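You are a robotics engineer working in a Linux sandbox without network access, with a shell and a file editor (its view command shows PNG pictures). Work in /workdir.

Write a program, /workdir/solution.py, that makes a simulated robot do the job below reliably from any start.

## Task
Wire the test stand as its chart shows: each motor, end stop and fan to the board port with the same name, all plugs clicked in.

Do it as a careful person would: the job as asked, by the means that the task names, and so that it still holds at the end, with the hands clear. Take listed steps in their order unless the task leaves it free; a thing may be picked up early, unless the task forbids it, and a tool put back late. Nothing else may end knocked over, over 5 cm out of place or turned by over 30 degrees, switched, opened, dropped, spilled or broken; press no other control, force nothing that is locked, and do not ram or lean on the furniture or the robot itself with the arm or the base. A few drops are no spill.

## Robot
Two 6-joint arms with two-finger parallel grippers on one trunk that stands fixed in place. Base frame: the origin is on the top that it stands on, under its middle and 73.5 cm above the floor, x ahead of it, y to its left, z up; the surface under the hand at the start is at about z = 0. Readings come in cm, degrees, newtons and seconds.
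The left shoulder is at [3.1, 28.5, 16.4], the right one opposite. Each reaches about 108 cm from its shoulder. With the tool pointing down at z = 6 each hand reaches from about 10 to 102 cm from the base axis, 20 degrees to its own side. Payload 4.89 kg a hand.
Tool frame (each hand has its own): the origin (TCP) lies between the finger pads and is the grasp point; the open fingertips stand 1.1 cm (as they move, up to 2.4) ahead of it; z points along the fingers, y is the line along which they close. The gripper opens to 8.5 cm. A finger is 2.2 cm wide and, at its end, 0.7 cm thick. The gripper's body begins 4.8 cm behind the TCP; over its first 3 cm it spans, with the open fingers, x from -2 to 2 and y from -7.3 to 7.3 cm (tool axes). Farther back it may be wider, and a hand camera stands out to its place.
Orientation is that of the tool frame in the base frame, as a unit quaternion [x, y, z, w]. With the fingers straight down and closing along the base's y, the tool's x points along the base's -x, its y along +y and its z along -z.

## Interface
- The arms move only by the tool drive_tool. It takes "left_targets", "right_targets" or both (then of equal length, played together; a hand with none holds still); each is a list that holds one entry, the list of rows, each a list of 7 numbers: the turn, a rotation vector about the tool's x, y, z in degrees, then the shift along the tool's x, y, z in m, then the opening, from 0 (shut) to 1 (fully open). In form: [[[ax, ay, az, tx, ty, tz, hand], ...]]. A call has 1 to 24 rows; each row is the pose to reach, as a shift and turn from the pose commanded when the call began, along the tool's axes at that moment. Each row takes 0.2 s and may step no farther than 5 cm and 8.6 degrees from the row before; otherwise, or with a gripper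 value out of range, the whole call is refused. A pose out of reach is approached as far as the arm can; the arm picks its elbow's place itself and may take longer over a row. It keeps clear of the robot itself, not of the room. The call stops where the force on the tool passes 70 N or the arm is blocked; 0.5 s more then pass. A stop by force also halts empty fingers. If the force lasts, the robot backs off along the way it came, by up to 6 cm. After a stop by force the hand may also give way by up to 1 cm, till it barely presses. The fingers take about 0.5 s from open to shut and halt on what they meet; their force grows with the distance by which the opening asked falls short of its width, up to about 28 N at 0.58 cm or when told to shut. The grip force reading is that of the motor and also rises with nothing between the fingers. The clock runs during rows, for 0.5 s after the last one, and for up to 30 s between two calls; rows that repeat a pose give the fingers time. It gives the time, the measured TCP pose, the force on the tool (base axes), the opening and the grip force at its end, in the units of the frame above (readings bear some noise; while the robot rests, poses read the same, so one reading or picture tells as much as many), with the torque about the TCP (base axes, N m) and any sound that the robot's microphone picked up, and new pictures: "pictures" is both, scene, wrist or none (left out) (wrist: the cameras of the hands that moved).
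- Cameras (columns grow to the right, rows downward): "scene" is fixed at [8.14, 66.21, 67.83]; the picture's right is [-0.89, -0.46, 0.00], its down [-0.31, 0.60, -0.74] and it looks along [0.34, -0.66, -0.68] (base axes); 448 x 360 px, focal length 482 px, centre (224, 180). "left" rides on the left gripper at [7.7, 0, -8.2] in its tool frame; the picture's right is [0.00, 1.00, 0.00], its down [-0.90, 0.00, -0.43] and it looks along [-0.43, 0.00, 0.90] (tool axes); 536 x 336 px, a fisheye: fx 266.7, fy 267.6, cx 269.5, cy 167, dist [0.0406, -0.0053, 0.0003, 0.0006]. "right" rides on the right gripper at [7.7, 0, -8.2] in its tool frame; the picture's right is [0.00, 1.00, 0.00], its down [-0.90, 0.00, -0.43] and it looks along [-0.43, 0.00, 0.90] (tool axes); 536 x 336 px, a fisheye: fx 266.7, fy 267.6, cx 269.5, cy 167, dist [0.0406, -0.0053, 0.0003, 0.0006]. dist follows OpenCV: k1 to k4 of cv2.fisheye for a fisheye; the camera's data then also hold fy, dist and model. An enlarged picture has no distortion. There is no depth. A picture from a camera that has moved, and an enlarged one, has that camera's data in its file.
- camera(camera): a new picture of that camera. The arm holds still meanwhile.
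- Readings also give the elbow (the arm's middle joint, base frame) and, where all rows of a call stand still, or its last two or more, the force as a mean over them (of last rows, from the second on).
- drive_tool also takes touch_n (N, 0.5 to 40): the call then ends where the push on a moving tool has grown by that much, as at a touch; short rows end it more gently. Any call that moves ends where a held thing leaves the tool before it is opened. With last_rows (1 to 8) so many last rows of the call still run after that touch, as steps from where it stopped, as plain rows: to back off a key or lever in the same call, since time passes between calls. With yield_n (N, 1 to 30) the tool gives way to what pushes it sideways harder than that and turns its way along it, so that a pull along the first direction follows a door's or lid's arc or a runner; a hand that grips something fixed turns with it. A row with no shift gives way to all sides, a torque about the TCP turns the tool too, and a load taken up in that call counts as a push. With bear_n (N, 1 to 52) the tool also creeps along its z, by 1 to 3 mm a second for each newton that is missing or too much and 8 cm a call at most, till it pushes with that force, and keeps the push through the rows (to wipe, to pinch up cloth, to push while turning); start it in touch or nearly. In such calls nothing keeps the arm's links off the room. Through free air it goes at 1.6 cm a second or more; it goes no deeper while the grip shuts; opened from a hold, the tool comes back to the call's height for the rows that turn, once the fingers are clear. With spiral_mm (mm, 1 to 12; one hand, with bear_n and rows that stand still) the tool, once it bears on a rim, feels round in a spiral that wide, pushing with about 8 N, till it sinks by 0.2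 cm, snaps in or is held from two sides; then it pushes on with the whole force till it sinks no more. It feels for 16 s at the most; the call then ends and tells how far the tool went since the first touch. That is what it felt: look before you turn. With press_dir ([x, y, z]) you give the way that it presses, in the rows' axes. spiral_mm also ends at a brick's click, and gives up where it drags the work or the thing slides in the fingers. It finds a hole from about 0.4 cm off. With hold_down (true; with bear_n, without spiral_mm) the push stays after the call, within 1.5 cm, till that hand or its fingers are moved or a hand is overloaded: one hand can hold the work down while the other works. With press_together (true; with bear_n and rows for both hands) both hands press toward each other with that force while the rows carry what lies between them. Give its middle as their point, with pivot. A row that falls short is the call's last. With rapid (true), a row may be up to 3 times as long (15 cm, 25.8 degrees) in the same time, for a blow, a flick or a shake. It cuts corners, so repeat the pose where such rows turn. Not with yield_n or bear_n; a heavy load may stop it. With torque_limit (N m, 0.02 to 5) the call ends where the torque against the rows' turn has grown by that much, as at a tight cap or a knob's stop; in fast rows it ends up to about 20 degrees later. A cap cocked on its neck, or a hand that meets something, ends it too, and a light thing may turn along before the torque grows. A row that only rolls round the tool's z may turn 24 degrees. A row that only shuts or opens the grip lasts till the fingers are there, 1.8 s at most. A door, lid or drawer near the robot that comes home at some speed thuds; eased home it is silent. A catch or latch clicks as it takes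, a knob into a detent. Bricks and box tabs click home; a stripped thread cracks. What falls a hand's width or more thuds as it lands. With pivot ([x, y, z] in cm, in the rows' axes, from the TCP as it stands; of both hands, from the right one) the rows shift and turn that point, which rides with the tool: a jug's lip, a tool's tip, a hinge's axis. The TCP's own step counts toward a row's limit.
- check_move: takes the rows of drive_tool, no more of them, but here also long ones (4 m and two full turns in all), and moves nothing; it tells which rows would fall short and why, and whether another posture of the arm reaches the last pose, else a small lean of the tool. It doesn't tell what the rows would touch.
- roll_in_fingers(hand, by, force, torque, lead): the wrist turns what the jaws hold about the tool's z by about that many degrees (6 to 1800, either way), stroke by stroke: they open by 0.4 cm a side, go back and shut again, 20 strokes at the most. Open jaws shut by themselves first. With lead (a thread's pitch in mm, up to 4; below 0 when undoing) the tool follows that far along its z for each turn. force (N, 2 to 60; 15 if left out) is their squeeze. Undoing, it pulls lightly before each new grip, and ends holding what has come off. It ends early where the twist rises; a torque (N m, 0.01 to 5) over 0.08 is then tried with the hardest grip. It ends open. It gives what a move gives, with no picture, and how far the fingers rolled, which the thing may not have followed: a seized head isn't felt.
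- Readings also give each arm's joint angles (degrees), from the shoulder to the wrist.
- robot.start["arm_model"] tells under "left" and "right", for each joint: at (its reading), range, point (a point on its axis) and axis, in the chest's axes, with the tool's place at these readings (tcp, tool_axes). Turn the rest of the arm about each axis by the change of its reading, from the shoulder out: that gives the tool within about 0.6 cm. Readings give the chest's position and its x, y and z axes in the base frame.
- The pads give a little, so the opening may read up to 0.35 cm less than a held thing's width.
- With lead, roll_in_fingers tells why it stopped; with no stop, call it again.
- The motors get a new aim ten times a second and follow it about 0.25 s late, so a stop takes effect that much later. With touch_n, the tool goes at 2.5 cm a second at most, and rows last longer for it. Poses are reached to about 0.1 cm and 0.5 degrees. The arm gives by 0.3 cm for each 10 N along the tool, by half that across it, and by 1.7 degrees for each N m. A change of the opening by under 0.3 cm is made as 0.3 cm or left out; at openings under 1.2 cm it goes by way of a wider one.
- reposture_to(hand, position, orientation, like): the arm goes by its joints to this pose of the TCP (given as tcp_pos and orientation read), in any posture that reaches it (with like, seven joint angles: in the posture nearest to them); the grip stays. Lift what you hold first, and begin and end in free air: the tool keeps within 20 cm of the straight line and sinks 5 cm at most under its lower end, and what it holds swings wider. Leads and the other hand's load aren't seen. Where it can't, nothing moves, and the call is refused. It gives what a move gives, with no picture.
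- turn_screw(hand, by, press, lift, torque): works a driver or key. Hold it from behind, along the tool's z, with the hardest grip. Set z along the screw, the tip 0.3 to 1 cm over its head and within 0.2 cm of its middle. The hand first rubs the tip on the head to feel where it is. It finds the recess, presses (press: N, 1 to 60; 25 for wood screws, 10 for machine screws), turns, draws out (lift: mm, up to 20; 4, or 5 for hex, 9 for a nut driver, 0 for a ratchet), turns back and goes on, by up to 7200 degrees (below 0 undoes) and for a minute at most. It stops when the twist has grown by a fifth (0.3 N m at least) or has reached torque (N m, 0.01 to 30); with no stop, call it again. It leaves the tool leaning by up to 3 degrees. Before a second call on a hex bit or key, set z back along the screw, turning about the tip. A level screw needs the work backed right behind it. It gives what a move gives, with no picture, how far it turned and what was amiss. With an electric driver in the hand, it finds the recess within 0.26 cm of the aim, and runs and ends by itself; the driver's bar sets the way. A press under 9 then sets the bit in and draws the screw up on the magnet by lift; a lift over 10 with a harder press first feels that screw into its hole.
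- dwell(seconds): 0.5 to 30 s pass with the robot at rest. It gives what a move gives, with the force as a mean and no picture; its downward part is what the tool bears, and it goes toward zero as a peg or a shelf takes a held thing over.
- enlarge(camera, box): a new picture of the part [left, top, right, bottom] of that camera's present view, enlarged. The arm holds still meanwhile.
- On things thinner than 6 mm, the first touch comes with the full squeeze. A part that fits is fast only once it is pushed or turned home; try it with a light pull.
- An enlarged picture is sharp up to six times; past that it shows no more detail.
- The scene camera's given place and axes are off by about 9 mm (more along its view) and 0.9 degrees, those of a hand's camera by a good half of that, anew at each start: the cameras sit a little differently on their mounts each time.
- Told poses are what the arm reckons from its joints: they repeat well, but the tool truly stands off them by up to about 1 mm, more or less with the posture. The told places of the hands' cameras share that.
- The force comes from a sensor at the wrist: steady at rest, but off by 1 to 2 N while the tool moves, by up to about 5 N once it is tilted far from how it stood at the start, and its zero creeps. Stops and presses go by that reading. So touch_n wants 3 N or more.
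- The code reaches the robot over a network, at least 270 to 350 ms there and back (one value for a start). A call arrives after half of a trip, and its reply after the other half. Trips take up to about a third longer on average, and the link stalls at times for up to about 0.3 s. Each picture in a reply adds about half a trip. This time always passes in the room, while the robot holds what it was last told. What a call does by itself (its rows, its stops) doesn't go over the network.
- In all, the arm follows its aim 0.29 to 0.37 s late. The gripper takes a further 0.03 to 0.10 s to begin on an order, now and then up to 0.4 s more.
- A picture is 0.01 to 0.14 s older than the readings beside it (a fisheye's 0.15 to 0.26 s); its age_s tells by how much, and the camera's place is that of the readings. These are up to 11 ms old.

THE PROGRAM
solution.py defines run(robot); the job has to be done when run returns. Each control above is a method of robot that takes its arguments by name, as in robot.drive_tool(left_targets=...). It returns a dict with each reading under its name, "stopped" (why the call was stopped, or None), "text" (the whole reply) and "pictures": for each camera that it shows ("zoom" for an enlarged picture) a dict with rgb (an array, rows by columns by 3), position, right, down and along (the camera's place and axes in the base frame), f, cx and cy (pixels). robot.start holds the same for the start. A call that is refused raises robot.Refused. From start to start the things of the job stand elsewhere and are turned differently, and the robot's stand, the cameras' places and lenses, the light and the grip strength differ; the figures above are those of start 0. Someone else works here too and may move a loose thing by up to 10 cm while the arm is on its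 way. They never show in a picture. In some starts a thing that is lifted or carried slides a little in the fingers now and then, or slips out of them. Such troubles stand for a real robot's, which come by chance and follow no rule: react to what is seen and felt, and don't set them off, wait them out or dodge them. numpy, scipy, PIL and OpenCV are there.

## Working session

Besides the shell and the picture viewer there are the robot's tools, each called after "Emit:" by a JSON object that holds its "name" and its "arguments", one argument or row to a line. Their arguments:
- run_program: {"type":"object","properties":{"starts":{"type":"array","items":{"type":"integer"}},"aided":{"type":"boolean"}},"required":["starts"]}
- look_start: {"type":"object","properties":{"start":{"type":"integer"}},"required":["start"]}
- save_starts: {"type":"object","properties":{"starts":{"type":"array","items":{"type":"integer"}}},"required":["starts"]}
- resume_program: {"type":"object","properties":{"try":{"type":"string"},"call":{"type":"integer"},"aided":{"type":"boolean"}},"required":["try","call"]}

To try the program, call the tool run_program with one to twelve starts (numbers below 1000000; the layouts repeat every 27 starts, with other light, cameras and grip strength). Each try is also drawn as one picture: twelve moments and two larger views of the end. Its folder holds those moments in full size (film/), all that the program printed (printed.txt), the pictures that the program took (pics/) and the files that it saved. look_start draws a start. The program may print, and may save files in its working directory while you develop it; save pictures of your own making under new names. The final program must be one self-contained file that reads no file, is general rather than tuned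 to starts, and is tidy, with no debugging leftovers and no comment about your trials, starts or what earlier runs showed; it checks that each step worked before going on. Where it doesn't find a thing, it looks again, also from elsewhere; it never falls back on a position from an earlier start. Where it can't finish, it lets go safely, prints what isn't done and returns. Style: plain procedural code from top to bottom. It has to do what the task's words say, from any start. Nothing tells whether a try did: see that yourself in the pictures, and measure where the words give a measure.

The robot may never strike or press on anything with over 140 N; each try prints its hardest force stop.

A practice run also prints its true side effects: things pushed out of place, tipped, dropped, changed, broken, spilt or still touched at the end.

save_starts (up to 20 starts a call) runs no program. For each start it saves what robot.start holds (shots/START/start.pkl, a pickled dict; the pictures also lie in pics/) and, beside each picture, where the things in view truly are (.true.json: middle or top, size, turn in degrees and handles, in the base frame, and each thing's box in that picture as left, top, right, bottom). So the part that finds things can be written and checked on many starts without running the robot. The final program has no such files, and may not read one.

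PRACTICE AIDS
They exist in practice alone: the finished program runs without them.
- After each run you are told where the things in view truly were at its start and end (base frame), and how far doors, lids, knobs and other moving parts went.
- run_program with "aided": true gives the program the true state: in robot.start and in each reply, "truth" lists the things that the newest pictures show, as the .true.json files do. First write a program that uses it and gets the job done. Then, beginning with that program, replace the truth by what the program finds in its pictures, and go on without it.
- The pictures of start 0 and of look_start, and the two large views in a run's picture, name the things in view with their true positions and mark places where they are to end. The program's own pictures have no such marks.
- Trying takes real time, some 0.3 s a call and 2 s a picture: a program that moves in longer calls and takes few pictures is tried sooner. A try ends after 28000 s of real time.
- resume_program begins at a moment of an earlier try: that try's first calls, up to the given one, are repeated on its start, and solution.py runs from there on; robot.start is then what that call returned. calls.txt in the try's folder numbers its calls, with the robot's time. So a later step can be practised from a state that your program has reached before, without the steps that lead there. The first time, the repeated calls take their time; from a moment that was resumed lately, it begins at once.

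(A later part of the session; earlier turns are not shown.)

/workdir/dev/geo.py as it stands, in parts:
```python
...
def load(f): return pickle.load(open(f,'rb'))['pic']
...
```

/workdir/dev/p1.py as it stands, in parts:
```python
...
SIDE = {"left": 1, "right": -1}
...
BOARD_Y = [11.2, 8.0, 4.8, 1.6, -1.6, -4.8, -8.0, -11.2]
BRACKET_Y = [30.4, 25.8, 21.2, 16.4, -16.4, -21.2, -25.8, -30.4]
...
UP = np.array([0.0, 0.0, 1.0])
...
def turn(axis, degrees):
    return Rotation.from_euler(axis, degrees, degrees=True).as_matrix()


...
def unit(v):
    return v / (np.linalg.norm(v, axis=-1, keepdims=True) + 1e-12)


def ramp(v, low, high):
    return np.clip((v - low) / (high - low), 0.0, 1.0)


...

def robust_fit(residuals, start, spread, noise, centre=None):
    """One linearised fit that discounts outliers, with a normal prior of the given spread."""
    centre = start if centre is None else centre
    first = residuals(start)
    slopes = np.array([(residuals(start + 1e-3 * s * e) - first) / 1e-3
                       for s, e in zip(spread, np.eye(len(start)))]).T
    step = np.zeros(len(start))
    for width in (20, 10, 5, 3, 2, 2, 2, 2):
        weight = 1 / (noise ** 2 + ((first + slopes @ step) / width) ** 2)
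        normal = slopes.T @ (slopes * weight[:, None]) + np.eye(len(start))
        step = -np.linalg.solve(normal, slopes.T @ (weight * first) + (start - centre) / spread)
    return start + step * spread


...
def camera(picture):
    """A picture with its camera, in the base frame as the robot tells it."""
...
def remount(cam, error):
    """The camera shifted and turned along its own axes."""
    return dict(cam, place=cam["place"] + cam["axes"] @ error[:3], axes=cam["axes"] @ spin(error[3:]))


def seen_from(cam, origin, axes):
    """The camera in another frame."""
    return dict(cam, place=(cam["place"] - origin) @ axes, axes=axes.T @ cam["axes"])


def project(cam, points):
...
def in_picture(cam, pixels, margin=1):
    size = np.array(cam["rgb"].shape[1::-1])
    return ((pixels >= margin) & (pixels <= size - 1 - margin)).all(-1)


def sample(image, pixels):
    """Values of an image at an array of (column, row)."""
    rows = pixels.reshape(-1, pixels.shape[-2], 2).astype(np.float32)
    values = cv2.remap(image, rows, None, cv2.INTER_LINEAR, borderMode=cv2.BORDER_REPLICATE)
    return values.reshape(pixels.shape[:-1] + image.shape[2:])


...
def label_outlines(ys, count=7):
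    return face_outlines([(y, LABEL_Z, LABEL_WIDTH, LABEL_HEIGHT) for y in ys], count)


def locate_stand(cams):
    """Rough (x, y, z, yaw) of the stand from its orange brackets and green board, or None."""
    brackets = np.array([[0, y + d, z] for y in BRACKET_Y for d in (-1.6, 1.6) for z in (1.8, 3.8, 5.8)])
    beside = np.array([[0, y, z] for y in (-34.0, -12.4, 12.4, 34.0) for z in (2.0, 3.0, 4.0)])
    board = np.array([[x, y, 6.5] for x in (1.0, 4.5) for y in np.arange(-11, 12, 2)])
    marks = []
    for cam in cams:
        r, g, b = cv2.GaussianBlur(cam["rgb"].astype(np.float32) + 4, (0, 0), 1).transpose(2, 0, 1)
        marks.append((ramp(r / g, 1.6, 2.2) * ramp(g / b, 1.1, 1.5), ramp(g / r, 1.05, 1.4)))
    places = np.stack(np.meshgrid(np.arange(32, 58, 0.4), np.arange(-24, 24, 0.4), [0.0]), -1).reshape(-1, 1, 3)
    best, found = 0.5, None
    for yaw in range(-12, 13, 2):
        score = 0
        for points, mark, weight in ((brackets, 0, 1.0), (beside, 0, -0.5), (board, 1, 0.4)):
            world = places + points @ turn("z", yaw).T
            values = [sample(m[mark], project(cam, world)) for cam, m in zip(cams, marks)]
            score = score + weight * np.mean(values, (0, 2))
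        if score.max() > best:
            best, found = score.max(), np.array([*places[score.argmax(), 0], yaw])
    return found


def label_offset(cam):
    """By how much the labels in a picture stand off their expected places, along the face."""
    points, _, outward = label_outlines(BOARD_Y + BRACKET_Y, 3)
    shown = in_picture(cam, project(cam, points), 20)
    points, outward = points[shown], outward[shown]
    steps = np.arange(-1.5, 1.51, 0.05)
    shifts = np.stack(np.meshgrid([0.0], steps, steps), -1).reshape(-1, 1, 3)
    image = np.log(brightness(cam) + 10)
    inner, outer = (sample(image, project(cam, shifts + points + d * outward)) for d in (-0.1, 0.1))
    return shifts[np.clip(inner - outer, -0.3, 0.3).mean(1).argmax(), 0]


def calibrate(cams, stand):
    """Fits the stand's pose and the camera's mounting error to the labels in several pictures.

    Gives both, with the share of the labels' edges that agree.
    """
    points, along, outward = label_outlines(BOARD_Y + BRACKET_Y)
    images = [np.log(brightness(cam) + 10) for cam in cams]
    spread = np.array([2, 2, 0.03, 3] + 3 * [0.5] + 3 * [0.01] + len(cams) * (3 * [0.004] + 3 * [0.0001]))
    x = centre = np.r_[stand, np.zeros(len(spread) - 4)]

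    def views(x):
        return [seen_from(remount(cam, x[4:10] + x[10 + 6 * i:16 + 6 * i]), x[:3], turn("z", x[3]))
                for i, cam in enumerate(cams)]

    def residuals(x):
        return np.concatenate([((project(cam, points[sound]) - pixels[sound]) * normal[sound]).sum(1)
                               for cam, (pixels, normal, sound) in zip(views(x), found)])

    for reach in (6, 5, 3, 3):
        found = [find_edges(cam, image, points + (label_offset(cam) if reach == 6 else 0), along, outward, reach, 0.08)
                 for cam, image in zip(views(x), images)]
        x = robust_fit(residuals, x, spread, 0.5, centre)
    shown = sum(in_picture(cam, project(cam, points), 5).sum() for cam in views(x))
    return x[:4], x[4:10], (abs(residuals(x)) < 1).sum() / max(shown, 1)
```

```bash
cd /workdir && cat dev/base0.py && cat dev/t4.py && cat solution.py | tail -60
```

```text
import numpy as np, cv2, pickle, time
from scipy.spatial.transform import Rotation as Rot

class St: pass
S=St()
DOWN=Rot.from_quat([0,1,0,0])
def ori(yaw=0,pitch=0,roll=0):
    return Rot.from_euler('z',yaw,degrees=True)*Rot.from_euler('y',-pitch,degrees=True)*Rot.from_euler('x',roll,degrees=True)*DOWN
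def init(robot):
    S.robot=robot; S.r=robot.start; S.n=0
    S.cmd={h:[np.array(S.r[h+'_tcp_pos'],float),Rot.from_quat(S.r[h+'_orientation']),min(1,S.r[h+'_gripper_width']/8.5)] for h in ('left','right')}
def meas(h): return np.array(S.r[h+'_tcp_pos'],float),Rot.from_quat(S.r[h+'_orientation'])
def move(h,p=None,R=None,g=None,step=4.0,hold=0,**kw):
    p0,R0,g0=S.cmd[h]
    p=p0 if p is None else np.array(p,float); R=R0 if R is None else R; g=g0 if g is None else g
    rv=(R0.inv()*R).as_rotvec(degrees=True); d=R0.inv().apply(p-p0)
    n=max(1,int(np.ceil(max(np.linalg.norm(d)/step,np.linalg.norm(rv)/8))))
    if n+hold>24:
        move(h,(p0+p)/2,R0*Rot.from_rotvec(rv/2,degrees=True),g,step); return move(h,p,R,g,step,hold,**kw)
    rows=[[*(rv*k/n),*(d*k/n/100),g] for k in list(range(1,n+1))+[n]*hold]
    r=S.robot.drive_tool(**{h+'_targets':[[[float(x) for x in a] for a in rows]]},**kw)
    S.r=r
    S.cmd[h]=[p,R,g]
    if r['stopped']:
        S.cmd[h]=[*meas(h),g]
    pm,Rm=meas(h)
    if not getattr(S,"quiet",0): print(f"t={r['clock']} {h} cmd {np.round(p,2)} got {pm} rot {np.round((Rm*R.inv()).as_rotvec(degrees=True),2)} F {r[h+'_ft_force']} T {r[h+'_ft_torque']} w {r[h+'_gripper_width']} gf {r[h+'_grasp_force']}")
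    return r
def keep(r,name):
    for c,p in r['pictures'].items():
        pickle.dump({'pic':p,'r':{k:v for k,v in r.items() if k!='pictures'}},open(f'{name}_{c}.pkl','wb'))
        cv2.imwrite(f'{name}_{c}.png',p['rgb'][:,:,::-1])
def snap(h,name):
    r=S.robot.camera(camera=h); keep(r,name); return r
def zoom(h,box,name):
    r=S.robot.enlarge(camera=h,box=box); keep(r,name); return r
CAM_P=np.array([7.7,0,-8.2]); CAM_A=np.array([-0.429,0,0.9033])
def aim(h,pt,dist,R,g=None):
    move(h,np.array(pt)-R.apply(CAM_P+dist*CAM_A),R,g)
def sq(cx,cy,s): return [int(cx-s/2),int(cy-s/2),int(cx+s/2),int(cy+s/2)]
def rel(h,d,**kw):
    return move(h,S.cmd[h][0]+d,**kw)
def settle(h,p,R,n=2):
    for k in range(n):
        pm,Rm=meas(h)
        if np.linalg.norm(pm-p)<0.02: break
        move(h,S.cmd[h][0]+p-pm,R*Rm.inv()*S.cmd[h][1],hold=1)
def move2(T,step=4.5,**kw):
    D={}
    for h,(p,R) in T.items():
        p0,R0,g=S.cmd[h]
        D[h]=((R0.inv()*R).as_rotvec(degrees=True),R0.inv().apply(np.array(p)-p0),g)
        S.cmd[h]=[np.array(p,float),R,g]
    n=max(max(1,int(np.ceil(max(np.linalg.norm(d)/step,np.linalg.norm(rv)/8)))) for rv,d,g in D.values())
    S.r=S.robot.drive_tool(**{h+'_targets':[[[float(x) for x in [*(rv*k/n),*(d*k/n/100),g]] for k in list(range(1,n+1))+[n]]] for h,(rv,d,g) in D.items()},**kw)
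    if S.r['stopped']: print(S.r['stopped'])
    return S.r
def aimp(pt,dist,R): return (np.array(pt)-R.apply(CAM_P+dist*CAM_A),R)
import pickle,sys,time
exec(open('p1.py').read())
np.set_printoptions(suppress=True,precision=3,linewidth=170)
def L(f): return camera(pickle.load(open(f,'rb'))['pic'])
out={}
for s in [1,2,3,5,7,9,11,12,17,21,22,23]:
    D=f'../runs/009_start{s}/'; t=time.time()
    st=locate_stand([L(D+'o_left.pkl'),L(D+'o_right.pkl')])
    print(s,st,round(time.time()-t,1))
    for h in SIDE:
        a,b,c=calibrate([L(D+f's{k}{h}_zoom.pkl') for k in range(4)],st)
        print('   ',a,b,round(c,2)); out[s,h]=(a,b)
pickle.dump(out,open('cal009.pkl','wb'))
def init(robot):
    S.robot=robot; S.r=robot.start; S.n=0
    S.cmd={h:[np.array(S.r[h+'_tcp_pos'],float),Rot.from_quat(S.r[h+'_orientation']),min(1,S.r[h+'_gripper_width']/8.5)] for h in ('left','right')}
def meas(h): return np.array(S.r[h+'_tcp_pos'],float),Rot.from_quat(S.r[h+'_orientation'])
def move(h,p=None,R=None,g=None,step=4.0,hold=0,**kw):
    p0,R0,g0=S.cmd[h]
    p=p0 if p is None else np.array(p,float); R=R0 if R is None else R; g=g0 if g is None else g
    rv=(R0.inv()*R).as_rotvec(degrees=True); d=R0.inv().apply(p-p0)
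    n=max(1,int(np.ceil(max(np.linalg.norm(d)/step,np.linalg.norm(rv)/8))))
    if n+hold>24:
        move(h,(p0+p)/2,R0*Rot.from_rotvec(rv/2,degrees=True),g,step); return move(h,p,R,g,step,hold,**kw)
    rows=[[*(rv*k/n),*(d*k/n/100),g] for k in list(range(1,n+1))+[n]*hold]
    r=S.robot.drive_tool(**{h+'_targets':[[[float(x) for x in a] for a in rows]]},**kw)
    S.r=r
    S.cmd[h]=[p,R,g]
    if r['stopped']:
        S.cmd[h]=[*meas(h),g]
    pm,Rm=meas(h)
    if not getattr(S,"quiet",0): print(f"t={r['clock']} {h} cmd {np.round(p,2)} got {pm} rot {np.round((Rm*R.inv()).as_rotvec(degrees=True),2)} F {r[h+'_ft_force']} T {r[h+'_ft_torque']} w {r[h+'_gripper_width']} gf {r[h+'_grasp_force']}")
    return r
def keep(r,name):
    for c,p in r['pictures'].items():
        pickle.dump({'pic':p,'r':{k:v for k,v in r.items() if k!='pictures'}},open(f'{name}_{c}.pkl','wb'))
        cv2.imwrite(f'{name}_{c}.png',p['rgb'][:,:,::-1])
def snap(h,name):
    r=S.robot.camera(camera=h); keep(r,name); return r
def zoom(h,box,name):
    r=S.robot.enlarge(camera=h,box=box); keep(r,name); return r
CAM_P=np.array([7.7,0,-8.2]); CAM_A=np.array([-0.429,0,0.9033])
def aim(h,pt,dist,R,g=None):
    move(h,np.array(pt)-R.apply(CAM_P+dist*CAM_A),R,g)
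def sq(cx,cy,s): return [int(cx-s/2),int(cy-s/2),int(cx+s/2),int(cy+s/2)]
def rel(h,d,**kw):
    return move(h,S.cmd[h][0]+d,**kw)
def settle(h,p,R,n=2):
    for k in range(n):
        pm,Rm=meas(h)
        if np.linalg.norm(pm-p)<0.02: break
        move(h,S.cmd[h][0]+p-pm,R*Rm.inv()*S.cmd[h][1],hold=1)
def move2(T,step=4.5,**kw):
    D={}
    for h,(p,R) in T.items():
        p0,R0,g=S.cmd[h]
        D[h]=((R0.inv()*R).as_rotvec(degrees=True),R0.inv().apply(np.array(p)-p0),g)
        S.cmd[h]=[np.array(p,float),R,g]
    n=max(max(1,int(np.ceil(max(np.linalg.norm(d)/step,np.linalg.norm(rv)/8)))) for rv,d,g in D.values())
    S.r=S.robot.drive_tool(**{h+'_targets':[[[float(x) for x in [*(rv*k/n),*(d*k/n/100),g]] for k in list(range(1,n+1))+[n]]] for h,(rv,d,g) in D.items()},**kw)
    if S.r['stopped']: print(S.r['stopped'])
    return S.r
def aimp(pt,dist,R): return (np.array(pt)-R.apply(CAM_P+dist*CAM_A),R)
def run(robot):
    init(robot); S.quiet=1
    yc=(robot.start['left_tcp_pos'][1]+robot.start['right_tcp_pos'][1])/2
    H={'left':1,'right':-1}
    keep(move2({h:([37,yc+20*s,38],ori(0,-10)) for h,s in H.items()},pictures='wrist'),'o')
    for h in H:
        zoom(h,[69,0,279,210],'oa'+h); zoom(h,[259,0,469,210],'ob'+h)
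    for k,(yaw,pitch,roll,y) in enumerate([(0,30,0,18),(-25,25,0,14),(20,25,0,24),(0,10,-22,16)]):
        move2({h:aimp([45,yc+y*s,3.5],24,ori(yaw*s,pitch,roll*s)) for h,s in H.items()})
        for h in H: zoom(h,sq(269,150,220),f's{k}'+h)
```

View /workdir/start0/pics/000_scene.png

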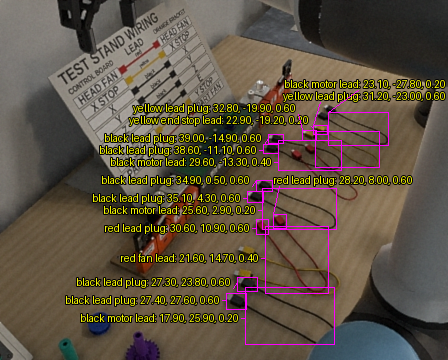

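```bash
cd /workdir && cat dev/mont.py && ls runs runs/009_start2 && python3 dev/mont.py v/a.png 3 1 runs/009_start2/o_left.png runs/009_start2/o_right.png runs/009_start2/oaleft_zoom.png runs/009_start2/obleft_zoom.png runs/009_start2/oaright_zoom.png runs/009_start2/obright_zoom.png
```

```text
import sys,cv2,numpy as np
out,cols,sc=sys.argv[1],int(sys.argv[2]),float(sys.argv[3])
ims=[cv2.imread(f) for f in sys.argv[4:]]
ims=[cv2.resize(i,None,fx=sc,fy=sc,interpolation=cv2.INTER_CUBIC if sc>1 else cv2.INTER_AREA) for i in ims]
H=max(i.shape[0] for i in ims);W=max(i.shape[1] for i in ims)
rows=(len(ims)+cols-1)//cols
M=np.zeros((rows*H,cols*W,3),np.uint8)
for k,i in enumerate(ims):
    i=i.copy();cv2.putText(i,'/'.join(sys.argv[4+k].split('/')[-2:])[-36:],(3,12),0,0.4,(255,255,0),1)
    M[k//cols*H:k//cols*H+i.shape[0],k%cols*W:k%cols*W+i.shape[1]]=i
cv2.imwrite(out,M)
runs:
002_start1
004_start0
005_start0
006_start0
007_start0
008_start0
009_start1
009_start11
009_start12
009_start17
009_start2
009_start21
009_start22
009_start23
009_start3
009_start5
009_start7
009_start9

runs/009_start2:
calls.txt
film
film.png
o_left.pkl
o_left.png
o_right.pkl
o_right.png
oaleft_zoom.pkl
oaleft_zoom.png
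oaright_zoom.pkl
oaright_zoom.png
obleft_zoom.pkl
obleft_zoom.png
obright_zoom.pkl
obright_zoom.png
pics
printed.txt
s0left_zoom.pkl
s0left_zoom.png
s0right_zoom.pkl
s0right_zoom.png
s1left_zoom.pkl
s1left_zoom.png
s1right_zoom.pkl
s1right_zoom.png
s2left_zoom.pkl
s2left_zoom.png
s2right_zoom.pkl
s2right_zoom.png
s3left_zoom.pkl
s3left_zoom.png
s3right_zoom.pkl
s3right_zoom.png
solution.py
```

View /workdir/v/a.png

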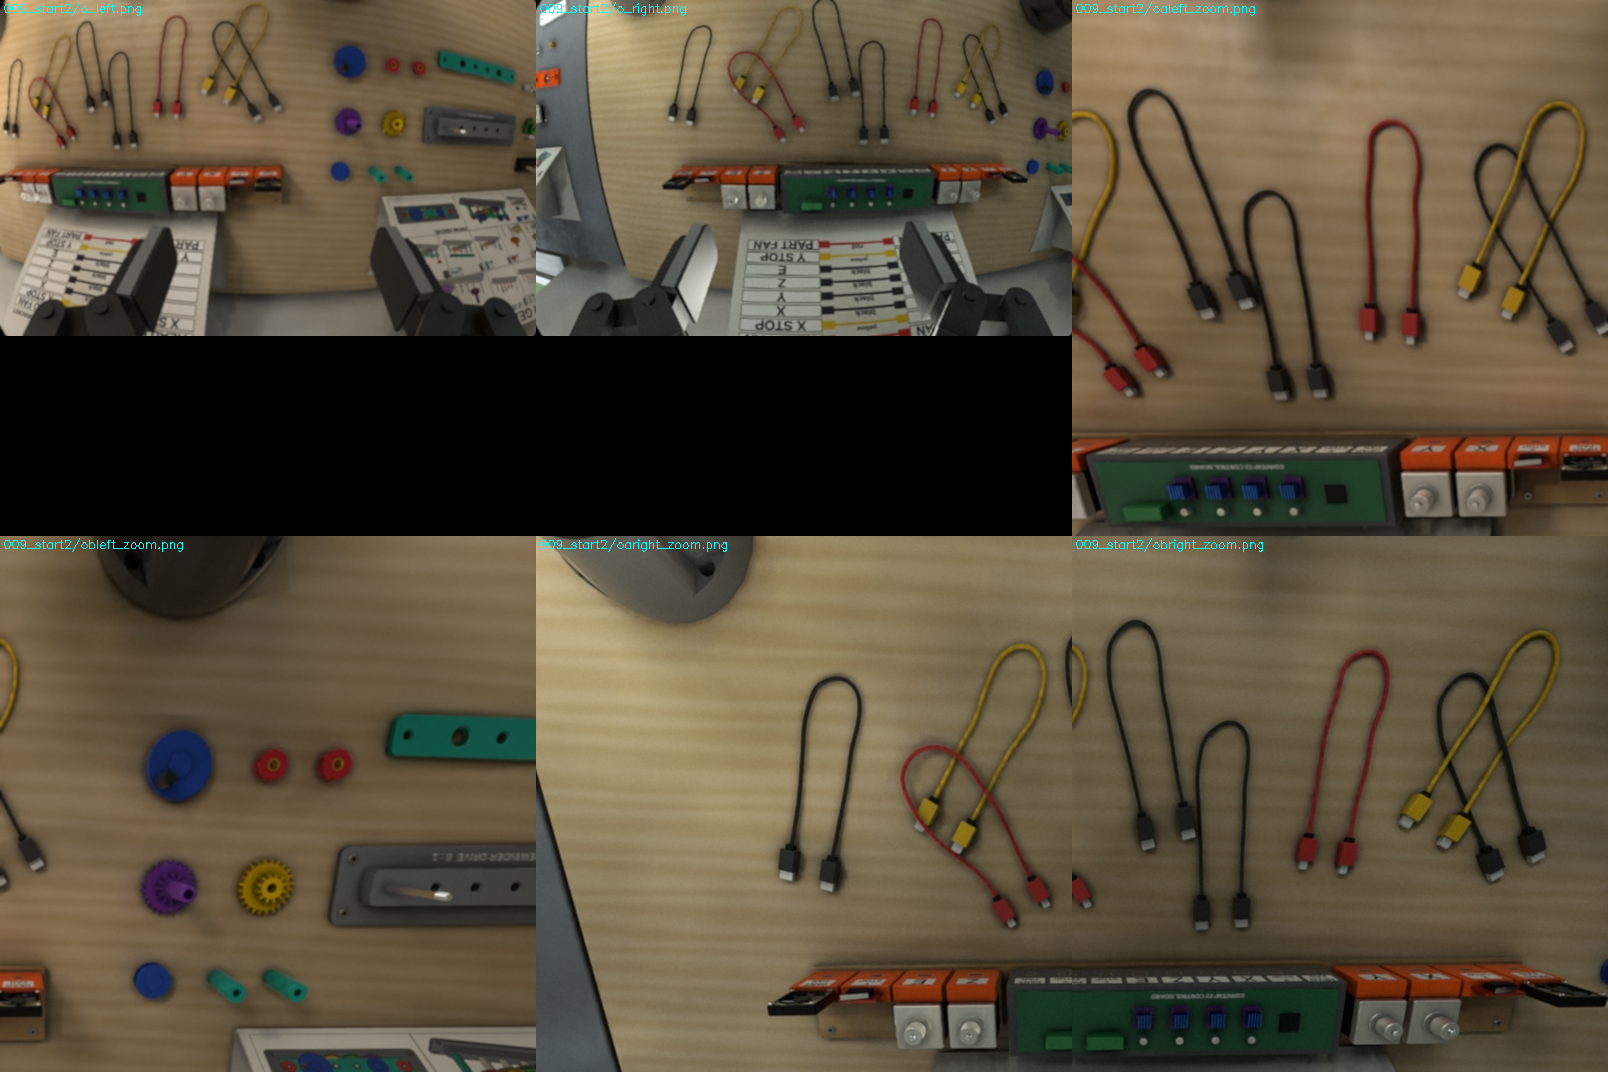

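```bash
cd /workdir && python3 dev/mont.py v/a.png 4 0.75 runs/009_start2/s?left_zoom.png runs/009_start5/s?right_zoom.png && cd dev && time python3 t4.py
```

```text
1 [43.6 -2.   0.   0. ] 1.7
    [43.733 -1.94  -0.042  0.657] [-0.014 -0.063  0.04  -0.001  0.001  0.003] 0.94
    [43.462 -1.963  0.004  0.148] [ 0.008 -0.09  -0.061 -0.009 -0.001 -0.013] 0.94
2 [44.8 -2.   0.   0. ] 1.6
    [44.059 -2.419  0.187  0.943] [ 0.25  -1.429 -0.654 -0.057 -0.018  0.011] 0.46
    [43.79  -2.74  -0.063  1.135] [ 0.122 -0.565 -0.54  -0.023 -0.001 -0.006] 0.34
3 [39.6 -6.4  0.   0. ] 1.6
    [40.965 -5.038 -0.139 12.712] [-0.607 -1.463 -2.322 -0.049  0.146 -0.128] 0.2
    [ 43.639  -5.709  -0.206 -10.553] [ 0.382 -0.111 -0.027  0.013 -0.03   0.142] 0.18
5 [44. -2.  0. -2.] 1.6
    [43.461 -1.968 -0.029 -0.143] [-0.198 -0.032 -0.068 -0.002 -0.004 -0.002] 0.98
    [43.43  -1.906  0.012  0.139] [ 0.009  0.362 -0.578  0.003  0.002 -0.01 ] 1.0
7 [39.6  3.2  0.   2. ] 1.6
    [38.454  2.971 -0.086 -0.01 ] [ 0.234 -0.038  0.142  0.003 -0.01   0.01 ] 1.01
    [41.582  1.751 -0.111 -7.285] [-0.925  2.608 -0.823  0.085 -0.06   0.109] 0.09
9 [44.   3.6  0.   0. ] 1.6
    [43.42   2.926  0.011 -0.239] [-0.383  0.081  0.791  0.008 -0.008 -0.003] 0.99
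    [43.44   3.058  0.032  0.174] [ 0.116 -0.385 -0.188  0.001 -0.011 -0.001] 0.99
11 [44.8 -2.   0.   0. ] 1.6
    [48.762 -0.139 -0.153 10.76 ] [ 0.272 -1.158 -0.087 -0.069  0.08  -0.1  ] 0.25
    [ 47.582  -5.446  -0.01  -14.287] [-1.808  0.137 -1.015 -0.009 -0.096  0.158] 0.23
12 [44.   7.6  0.   0. ] 1.6
    [43.555  8.061 -0.084  0.156] [ 0.138 -0.04  -0.557 -0.003 -0.001 -0.002] 1.0
    [43.486  8.041 -0.007 -0.275] [ 0.261 -0.398 -1.182 -0.008 -0.008 -0.006] 0.99
17 [40.   1.2  0.   0. ] 1.7
    [43.976  3.947 -0.071  8.587] [ 1.375 -0.149 -0.366  0.032  0.048 -0.12 ] 0.25
    [ 39.872   0.077  -0.218 -11.92 ] [ 0.815  0.497 -1.727  0.037 -0.148  0.144] 0.16
21 [44.8 -2.   0.   0. ] 1.6
    [45.038 -1.337 -0.096  3.123] [ 0.986  0.144 -0.717 -0.006 -0.02  -0.036] 0.43
    [47.323 -4.261 -0.064 -7.96 ] [-0.485 -0.39  -0.799 -0.052 -0.091  0.065] 0.22
22 [ 44.  -12.4   0.    0. ] 1.7
    [ 43.484 -12.151   0.011  -0.137] [ 0.125 -0.217 -0.722 -0.001  0.008  0.008] 0.99
    [ 43.502 -12.084  -0.002  -0.029] [-0.262 -0.124  0.334  0.011  0.009 -0.002] 0.98
23 [ 43.6 -11.6   0.    0. ] 1.5
    [ 43.43  -12.087  -0.073  -0.103] [-0.251 -0.506  0.268 -0.012 -0.005  0.007] 0.95
    [ 44.229 -11.521   0.063  -0.694] [-0.014  0.354 -0.441 -0.032  0.014  0.001] 0.34
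real	0m22.650s
user	0m21.576s
sys	0m1.836s
```

View /workdir/v/a.png

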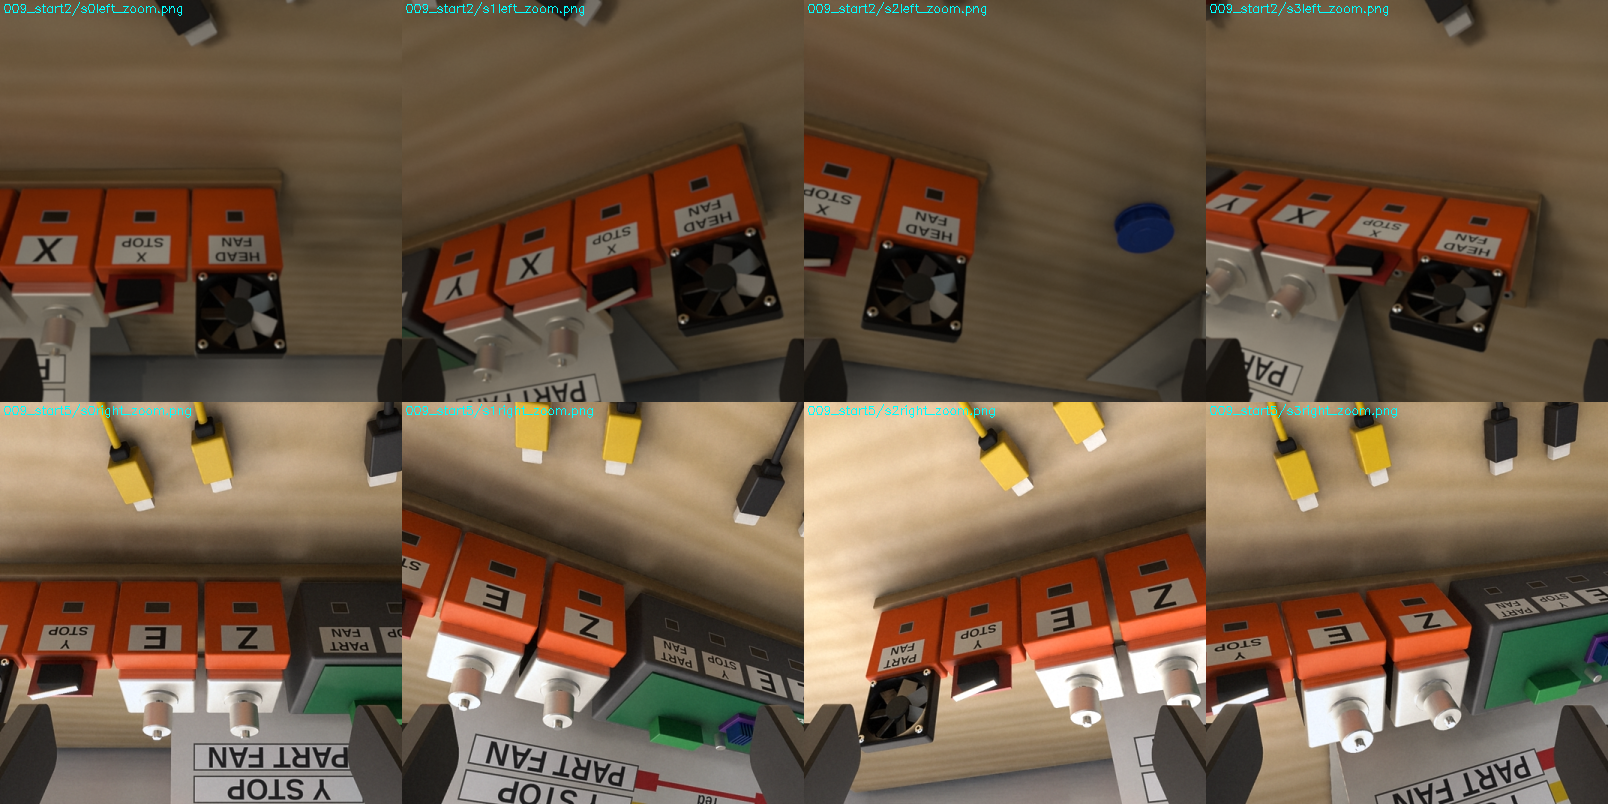

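```bash
cd /workdir/dev && python3 - <<'E'
s=open('p1.py').read()
a=s.index('def locate_stand'); b=s.index('def calibrate')
new='''def locate_stand(cams):
    """Rough (x, y, z, yaw) of the stand from its orange brackets and green board, or None."""
    brackets = np.array([[0, y + d, z] for y in BRACKET_Y for d in (-1.6, 1.6) for z in (1.4, 3.8, 5.8)])
    beside = np.array([[0, y, z] for y in (-33.6, -13.2, 13.2, 33.6) for z in (2.0, 3.0, 4.0)]
                      + [[-0.5, y + d, 0.3] for y in BRACKET_Y for d in (-1, 1)])
    board = np.array([[x, y, 6.5] for x in (1.0, 4.5) for y in np.arange(-11, 12, 2)])
    marks = []
    for cam in cams:
        r, g, b = cv2.GaussianBlur(cam["rgb"].astype(np.float32) + 4, (0, 0), 1).transpose(2, 0, 1)
        marks.append((ramp(r / g, 1.6, 2.4) * ramp(g / b, 1.1, 1.5), ramp(g / r, 1.05, 1.4)))

    def score(poses):
        total = 0
        for points, mark, weight in ((brackets, 0, 1.0), (beside, 0, -0.8), (board, 1, 0.4)):
            world = poses[:, None, :3] + points @ turn("z", poses[:, 3:]).transpose(0, 2, 1)
            total += weight * np.mean([sample(m[mark], project(cam, world)) for cam, m in zip(cams, marks)], (0, 2))
        return total

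    stand, _ = grid_search(score, [45, 0, 0, 0], [14, 24, 0, 12], [0.5, 0.8, 1, 2])
    stand, quality = grid_search(score, stand, [1.5, 1.5, 0, 3], [0.15, 0.15, 1, 0.5])
    return stand if quality > 0.5 else None


def label_offset(cam, image):
    """By how much the labels in a picture stand off their expected places."""
    points, _, outward = label_outlines(BOARD_Y + BRACKET_Y, 2)
    shown = in_picture(cam, project(cam, points), 20)
    points, outward = points[shown], outward[shown]
    ways = np.array([unit(points.mean(0) - cam["place"]), [0, 1, 0], UP])

    def score(steps):
        inner, outer = (sample(image, project(cam, (steps @ ways)[:, None] + points + d * outward)) for d in (-0.14, 0.14))
        return np.clip(inner - outer, -0.3, 0.3).mean(1)

    return grid_search(score, [0, 0, 0], [2.4, 1.5, 2.4], [0.4, 0.1, 0.1])[0] @ ways


'''
s=s[:a]+new+s[b:]
s=s.replace('label_offset(cam) if reach == 6','label_offset(cam, image) if reach == 6')
s=s.replace('''def robust_fit(''','''def grid_search(score, centre, spans, steps):
    """The best point of a grid round the centre, and its score."""
    ticks = [c + step * np.arange(-round(span / step), round(span / step) + 1) for c, span, step in zip(centre, spans, steps)]
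    points = np.stack(np.meshgrid(*ticks), -1).reshape(-1, len(centre))
    scores = np.concatenate([score(part) for part in np.array_split(points, len(points) // 4000 + 1)])
    return points[scores.argmax()], scores.max()


def robust_fit(''')
open('p1.py','w').write(s)
E
time python3 t4.py
```

```text
1 [43.65 -2.05  0.    0.  ] 1.0
    [43.733 -1.94  -0.042  0.658] [-0.014 -0.063  0.04  -0.001  0.001  0.003] 0.94
    [43.462 -1.963  0.004  0.148] [ 0.008 -0.09  -0.061 -0.009 -0.001 -0.013] 0.94
2 [44.2  -2.25  0.   -0.5 ] 0.9
    [43.876 -1.92  -0.055  0.579] [-0.219 -0.39   1.078 -0.004 -0.001 -0.002] 1.0
    [43.52  -1.988  0.063  0.069] [-0.086 -0.527  0.348 -0.016 -0.002  0.008] 0.99
3 [39.35 -6.05  0.    0.  ] 0.9
    [38.452 -6.97  -0.032 -0.186] [-0.267 -0.082 -0.448 -0.007 -0.002  0.002] 0.98
    [38.433 -6.949  0.031  0.264] [-0.49  -0.053  0.393 -0.003  0.002  0.002] 1.0
5 [43.5 -1.9  0.  -0.5] 0.9
    [43.462 -1.967 -0.028 -0.142] [-0.197 -0.032 -0.067 -0.002 -0.004 -0.002] 0.98
    [43.43  -1.906  0.012  0.14 ] [ 0.009  0.362 -0.578  0.003  0.002 -0.01 ] 1.0
7 [39.8  2.4  0.   0.5] 0.9
    [38.45   2.971 -0.087 -0.019] [ 0.235 -0.036  0.142  0.003 -0.01   0.011] 1.01
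    [ 40.141   1.441  -0.343 -13.338] [ 0.557 -0.235  1.778  0.042 -0.132  0.156] 0.25
9 [44.15  3.5   0.    0.5 ] 0.9
    [43.424  2.927  0.012 -0.231] [-0.384  0.081  0.791  0.008 -0.008 -0.003] 0.99
    [43.44   3.058  0.032  0.174] [ 0.116 -0.385 -0.188  0.001 -0.011 -0.001] 0.99
11 [43.8 -1.6  0.   0. ] 0.9
    [43.317 -2.097 -0.051 -0.248] [-0.403  0.209  0.884  0.01   0.002 -0.004] 0.99
    [43.399 -1.958 -0.039  0.05 ] [-0.152  0.067 -0.249  0.    -0.009 -0.007] 0.97
12 [44.4  7.4  0.   1.5] 1.0
    [43.556  8.061 -0.084  0.157] [ 0.138 -0.04  -0.557 -0.003 -0.001 -0.002] 1.0
    [43.486  8.041 -0.007 -0.274] [ 0.26  -0.397 -1.182 -0.008 -0.008 -0.006] 0.99
17 [40.    0.95  0.    0.  ] 1.0
    [46.412  5.527 -0.107 12.466] [ 2.232  1.965  1.486  0.109  0.067 -0.179] 0.22
    [38.447 -0.243  0.115 -0.138] [ 0.17  -0.503 -0.452 -0.003  0.006 -0.001] 0.95
21 [43.85 -1.9   0.    0.  ] 1.0
    [43.567 -2.038 -0.019 -0.026] [-0.327  0.225 -0.3    0.004  0.011  0.   ] 0.97
    [43.567 -1.947  0.013 -0.011] [-0.066  0.225  0.111  0.006 -0.008 -0.004] 0.99
22 [ 44.2 -12.3   0.    0. ] 1.0
    [ 43.484 -12.151   0.011  -0.137] [ 0.125 -0.217 -0.722 -0.001  0.008  0.008] 0.99
    [ 43.502 -12.084  -0.002  -0.028] [-0.262 -0.124  0.334  0.011  0.009 -0.002] 0.98
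23 [ 43.55 -11.65   0.    -1.  ] 1.0
    [ 43.429 -12.088  -0.073  -0.104] [-0.251 -0.506  0.269 -0.012 -0.005  0.007] 0.95
    [ 43.584 -12.059  -0.022  -0.437] [ 0.275  0.525  0.986 -0.002 -0.005  0.007] 0.97
real	0m20.226s
user	0m17.723s
sys	0m3.305s
```

```bash
cd /workdir/dev && cat > t5.py <<'E'
import pickle,sys,time
exec(open('p1.py').read())
def L(f): return camera(pickle.load(open(f,'rb'))['pic'])
rows=[]
for s,st in ((17,[38.45,-0.24,0,0]),(7,[38.45,2.97,0,0]),(2,[43.45,-2,0,0])):
    D=f'../runs/009_start{s}/'
    for h in SIDE:
        cam=L(D+f'o_{h}.pkl')
        brackets = np.array([[0, y + d, z] for y in BRACKET_Y for d in (-1.6, 1.6) for z in (1.4, 3.8, 5.8)])
        beside = np.array([[0, y, z] for y in (-33.6, -13.2, 13.2, 33.6) for z in (2.0, 3.0, 4.0)]+ [[-0.5, y + d, 0.3] for y in BRACKET_Y for d in (-1, 1)])
        board = np.array([[x, y, 6.5] for x in (1.0, 4.5) for y in np.arange(-11, 12, 2)])
        im=cv2.resize(cam['rgb'][:,:,::-1],None,fx=3,fy=3,interpolation=cv2.INTER_CUBIC)
        for P,c in ((brackets,(255,255,255)),(beside,(255,0,0)),(board,(0,255,255))):
            for p in project(cam,P+st[:3]): cv2.circle(im,tuple(((p+.5)*3).astype(int)),1,c,-1)
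        y=int(project(cam,np.array([st[0],0,3]))[1]*3)
        rows.append(im[y-70:y+100])
cv2.imwrite('../v/a.png',np.vstack(rows))
E
python3 t5.py
```

```text
(no output)
```

View /workdir/v/a.png

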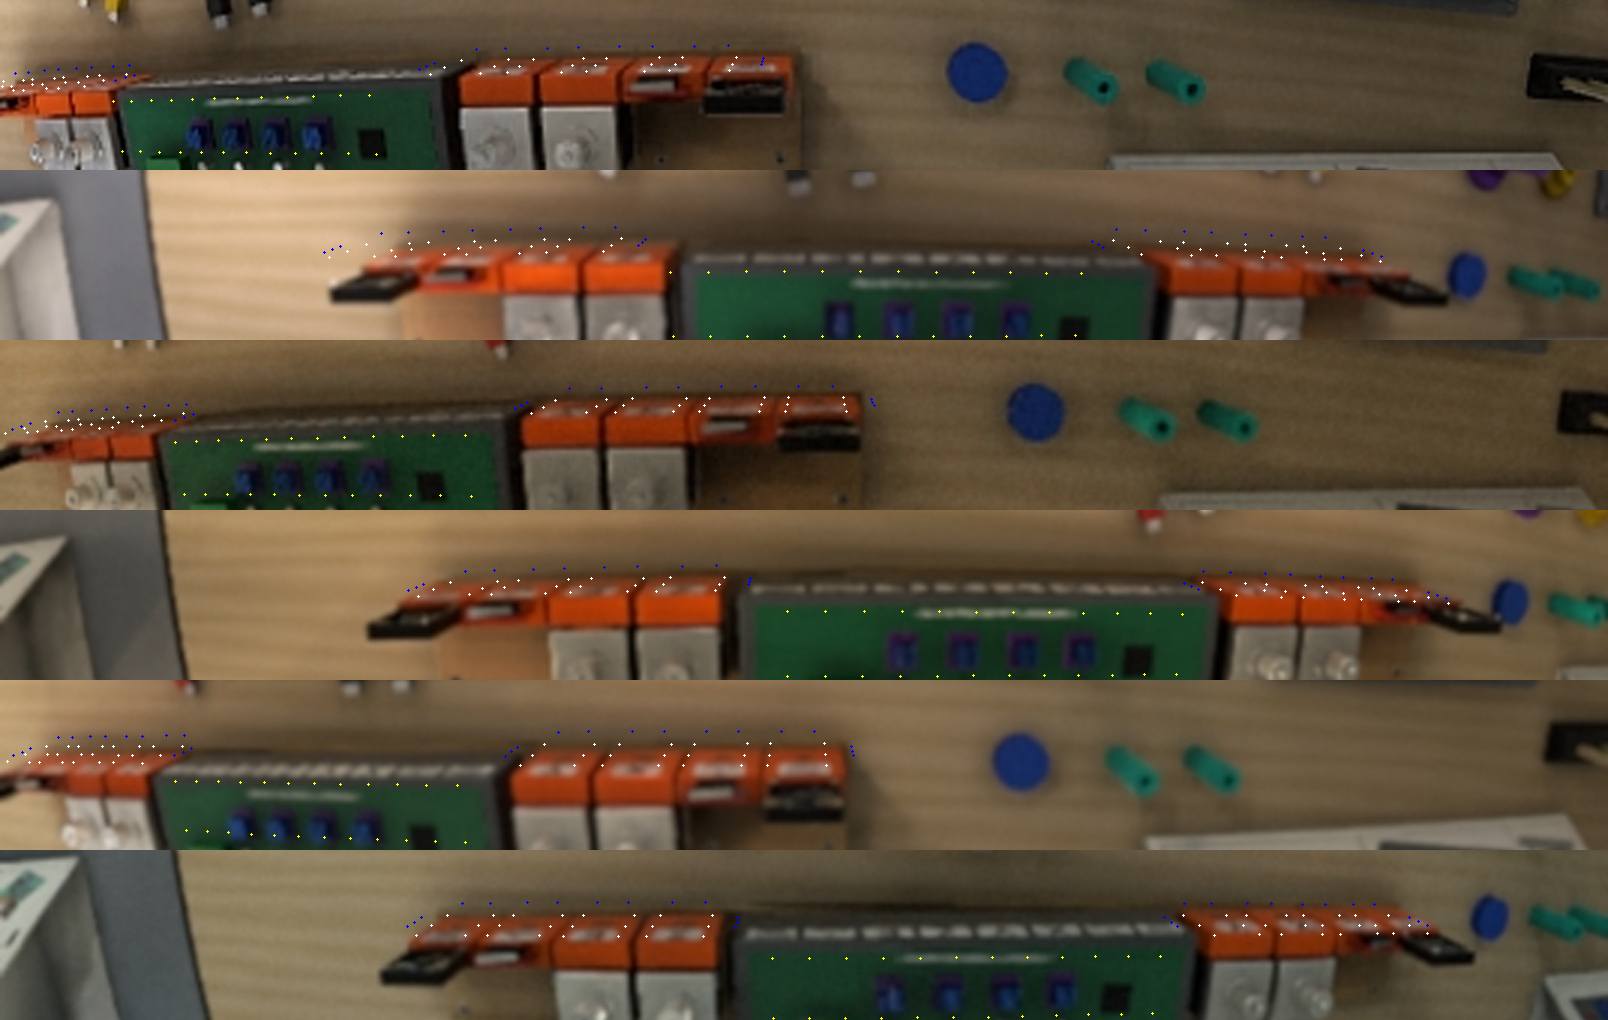

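```bash
cd /workdir/dev && python3 - <<'E'
s=open('p1.py').read()
a=s.index('    brackets = np.array'); b=s.index('    board = np.array')
s=s[:a]+'''    brackets = np.array([[0, y + d, 3.0] for y in BRACKET_Y for d in (-1.5, 1.5)]
                        + [[x, y + d, 6.3] for y in BRACKET_Y[2:6] for d in (-1.5, 0, 1.5) for x in (0.5, 1.7)])
    beside = np.array([[0.5, y, z] for y in (-33.6, -13.2, 13.2, 33.6) for z in (3.0, 6.3)]
                      + [[x, y, z] for y in BRACKET_Y[2:6] for x, z in ((-0.6, 0.3), (3.0, 7.0))])
'''+s[b:]
open('p1.py','w').write(s)
E
time python3 t4.py
```

```text
1 [43.3  -1.75  0.    0.5 ] 0.8
    [43.734 -1.94  -0.042  0.658] [-0.014 -0.063  0.04  -0.001  0.001  0.003] 0.94
    [43.462 -1.963  0.004  0.149] [ 0.008 -0.09  -0.061 -0.009 -0.001 -0.013] 0.95
2 [43.8  -1.75  0.    0.5 ] 0.7
    [43.875 -1.921 -0.056  0.577] [-0.221 -0.393  1.079 -0.005 -0.001 -0.002] 1.0
    [43.52  -1.988  0.063  0.069] [-0.086 -0.527  0.348 -0.016 -0.002  0.008] 0.99
3 [38.   -6.55  0.    0.  ] 0.7
    [38.454 -6.969 -0.031 -0.176] [-0.268 -0.08  -0.448 -0.007 -0.002  0.002] 0.97
    [38.433 -6.949  0.031  0.264] [-0.49  -0.052  0.393 -0.003  0.002  0.002] 1.0
5 [43.   -2.05  0.    0.  ] 0.7
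    [43.462 -1.968 -0.028 -0.143] [-0.197 -0.031 -0.067 -0.002 -0.004 -0.002] 0.98
    [43.43  -1.905  0.012  0.141] [ 0.009  0.362 -0.578  0.003  0.002 -0.01 ] 1.0
7 [38.4   3.05  0.    0.5 ] 0.7
    [38.452  2.971 -0.086 -0.014] [ 0.235 -0.037  0.142  0.003 -0.01   0.011] 1.01
    [38.499  2.959 -0.023 -0.416] [ 0.346 -0.564  0.927 -0.012 -0.008  0.009] 0.99
9 [43.65  3.2   0.    0.5 ] 0.7
    [43.423  2.927  0.012 -0.232] [-0.384  0.081  0.791  0.008 -0.008 -0.003] 0.99
    [43.44   3.058  0.032  0.174] [ 0.116 -0.385 -0.188  0.001 -0.011 -0.001] 0.99
11 [43.  -1.9  0.  -0.5] 0.7
    [43.316 -2.098 -0.051 -0.249] [-0.403  0.209  0.884  0.01   0.002 -0.004] 0.99
    [43.4   -1.958 -0.039  0.049] [-0.152  0.067 -0.249  0.    -0.009 -0.007] 0.97
12 [43.3   7.75  0.   -0.5 ] 0.7
    [43.554  8.061 -0.084  0.153] [ 0.138 -0.039 -0.557 -0.003 -0.001 -0.002] 1.0
    [43.486  8.041 -0.007 -0.275] [ 0.261 -0.398 -1.182 -0.008 -0.008 -0.006] 0.99
17 [39.45  2.25  0.    0.5 ] 0.7
    [38.477  2.927 -0.033 -0.148] [ 0.566  0.014  0.398  0.003 -0.002  0.006] 1.0
    [38.462  2.955  0.107 -0.182] [ 0.203 -0.529 -0.457 -0.004  0.004 -0.001] 1.0
21 [43.15 -1.9   0.    0.  ] 0.7
    [43.567 -2.038 -0.019 -0.026] [-0.326  0.225 -0.3    0.004  0.011  0.   ] 0.97
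    [43.567 -1.947  0.013 -0.012] [-0.065  0.225  0.111  0.006 -0.008 -0.004] 0.99
22 [ 43.8 -12.2   0.    0. ] 0.8
    [ 43.484 -12.151   0.011  -0.137] [ 0.125 -0.217 -0.722 -0.001  0.008  0.008] 0.99
    [ 43.502 -12.084  -0.002  -0.028] [-0.262 -0.124  0.334  0.011  0.009 -0.002] 0.98
23 [ 43.15 -11.5    0.     0.  ] 0.7
    [ 43.429 -12.087  -0.073  -0.103] [-0.251 -0.506  0.268 -0.012 -0.005  0.007] 0.94
    [ 43.583 -12.059  -0.022  -0.435] [ 0.275  0.526  0.986 -0.002 -0.005  0.007] 0.97
real	0m16.813s
user	0m14.735s
sys	0m2.796s
```

```bash
cd /workdir/dev && cat > p2.py <<'E'


# ---------------------------------------------------------------- the top and what lies on it

def colour_maps(cam, bare):
    """How black, red, yellow and white each pixel is, against the top near it.

    `bare` marks the pixels in which the top may show.
    """
    logs = np.log(cv2.GaussianBlur(cam["rgb"].astype(np.float32), (0, 0), 0.7) + 6)
    tones = np.dstack([logs[..., :2].mean(2), logs[..., 0] - logs[..., 1], logs[..., 1] - logs[..., 2]])
    usual = np.median(tones[bare], 0)
    top = np.broadcast_to(usual, tones.shape)
    for size, darker in ((0.12, 0.9), (0.05, 0.45), (0.025, 0.3)):
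        off = tones - top
        weight = (bare & (off[..., 0] > -darker) & (abs(off[..., 1:]) < 0.2).all(2)).astype(np.float32)
        small = cv2.resize(np.dstack([off * weight[..., None], weight]), None, fx=0.125, fy=0.125, interpolation=cv2.INTER_AREA)
        small = cv2.GaussianBlur(small, (0, 0), size * small.shape[1])
        top = top + cv2.resize(small[..., :3] / (small[..., 3:] + 0.02), tones.shape[1::-1])
    light, red, yellow = (tones - top).transpose(2, 0, 1)
    maps = {"red": ramp(red, 0.15, 0.65), "yellow": ramp(yellow, 0.15, 0.6) * ramp(red, 0.45, 0.2)}
    maps["black"] = ramp(light, -0.35, -0.95) * ramp(red, 0.35, 0.1) * ramp(yellow, 0.3, 0.1)
    maps["white"] = ramp(yellow + red, -0.08, -0.35) * ramp(light, -0.7, -0.4)
    return {name: values.astype(np.float32) for name, values in maps.items()}
E
cat > t6.py <<'E'
import pickle,sys,time
exec(open('p1.py').read()+open('p2.py').read())
def L(f): return camera(pickle.load(open(f,'rb'))['pic'])
cal=pickle.load(open('cal009.pkl','rb'))
rows=[]
for s,h,n in eval(sys.argv[1]):
    st,e=cal[s,h]
    cam=seen_from(remount(L(f'../runs/009_start{s}/o{n}{h}_zoom.pkl'),e),st[:3],turn('z',st[3]))
    u,v=np.meshgrid(np.arange(536),np.arange(536))
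    d=np.dstack([(u-cam['centre'][0])/cam['focal'][0],(v-cam['centre'][1])/cam['focal'][1],np.ones_like(u)])@cam['axes'].T
    P=cam['place']-d*(cam['place'][2]/d[...,2:])
    bare=(P[...,0]<-1)&(abs(P[...,1])<42)
    t=time.time();m=colour_maps(cam,bare);print(time.time()-t)
    o=np.full((536,536,3),110.)
    for k,c in (('black',(0,0,0)),('red',(0,0,255)),('yellow',(0,255,255)),('white',(255,255,255))):
        o+=m[k][...,None]*(np.array(c)-110)
    rows.append(np.vstack([cam['rgb'][:450,:,::-1],o.clip(0,255).astype(np.uint8)[:450]]))
cv2.imwrite('../v/a.png',np.hstack(rows))
E
python3 t6.py "[(5,'right','b'),(17,'left','a'),(2,'right','b')]"
```

```text
0.04710698127746582
0.03987550735473633
0.04157233238220215
```

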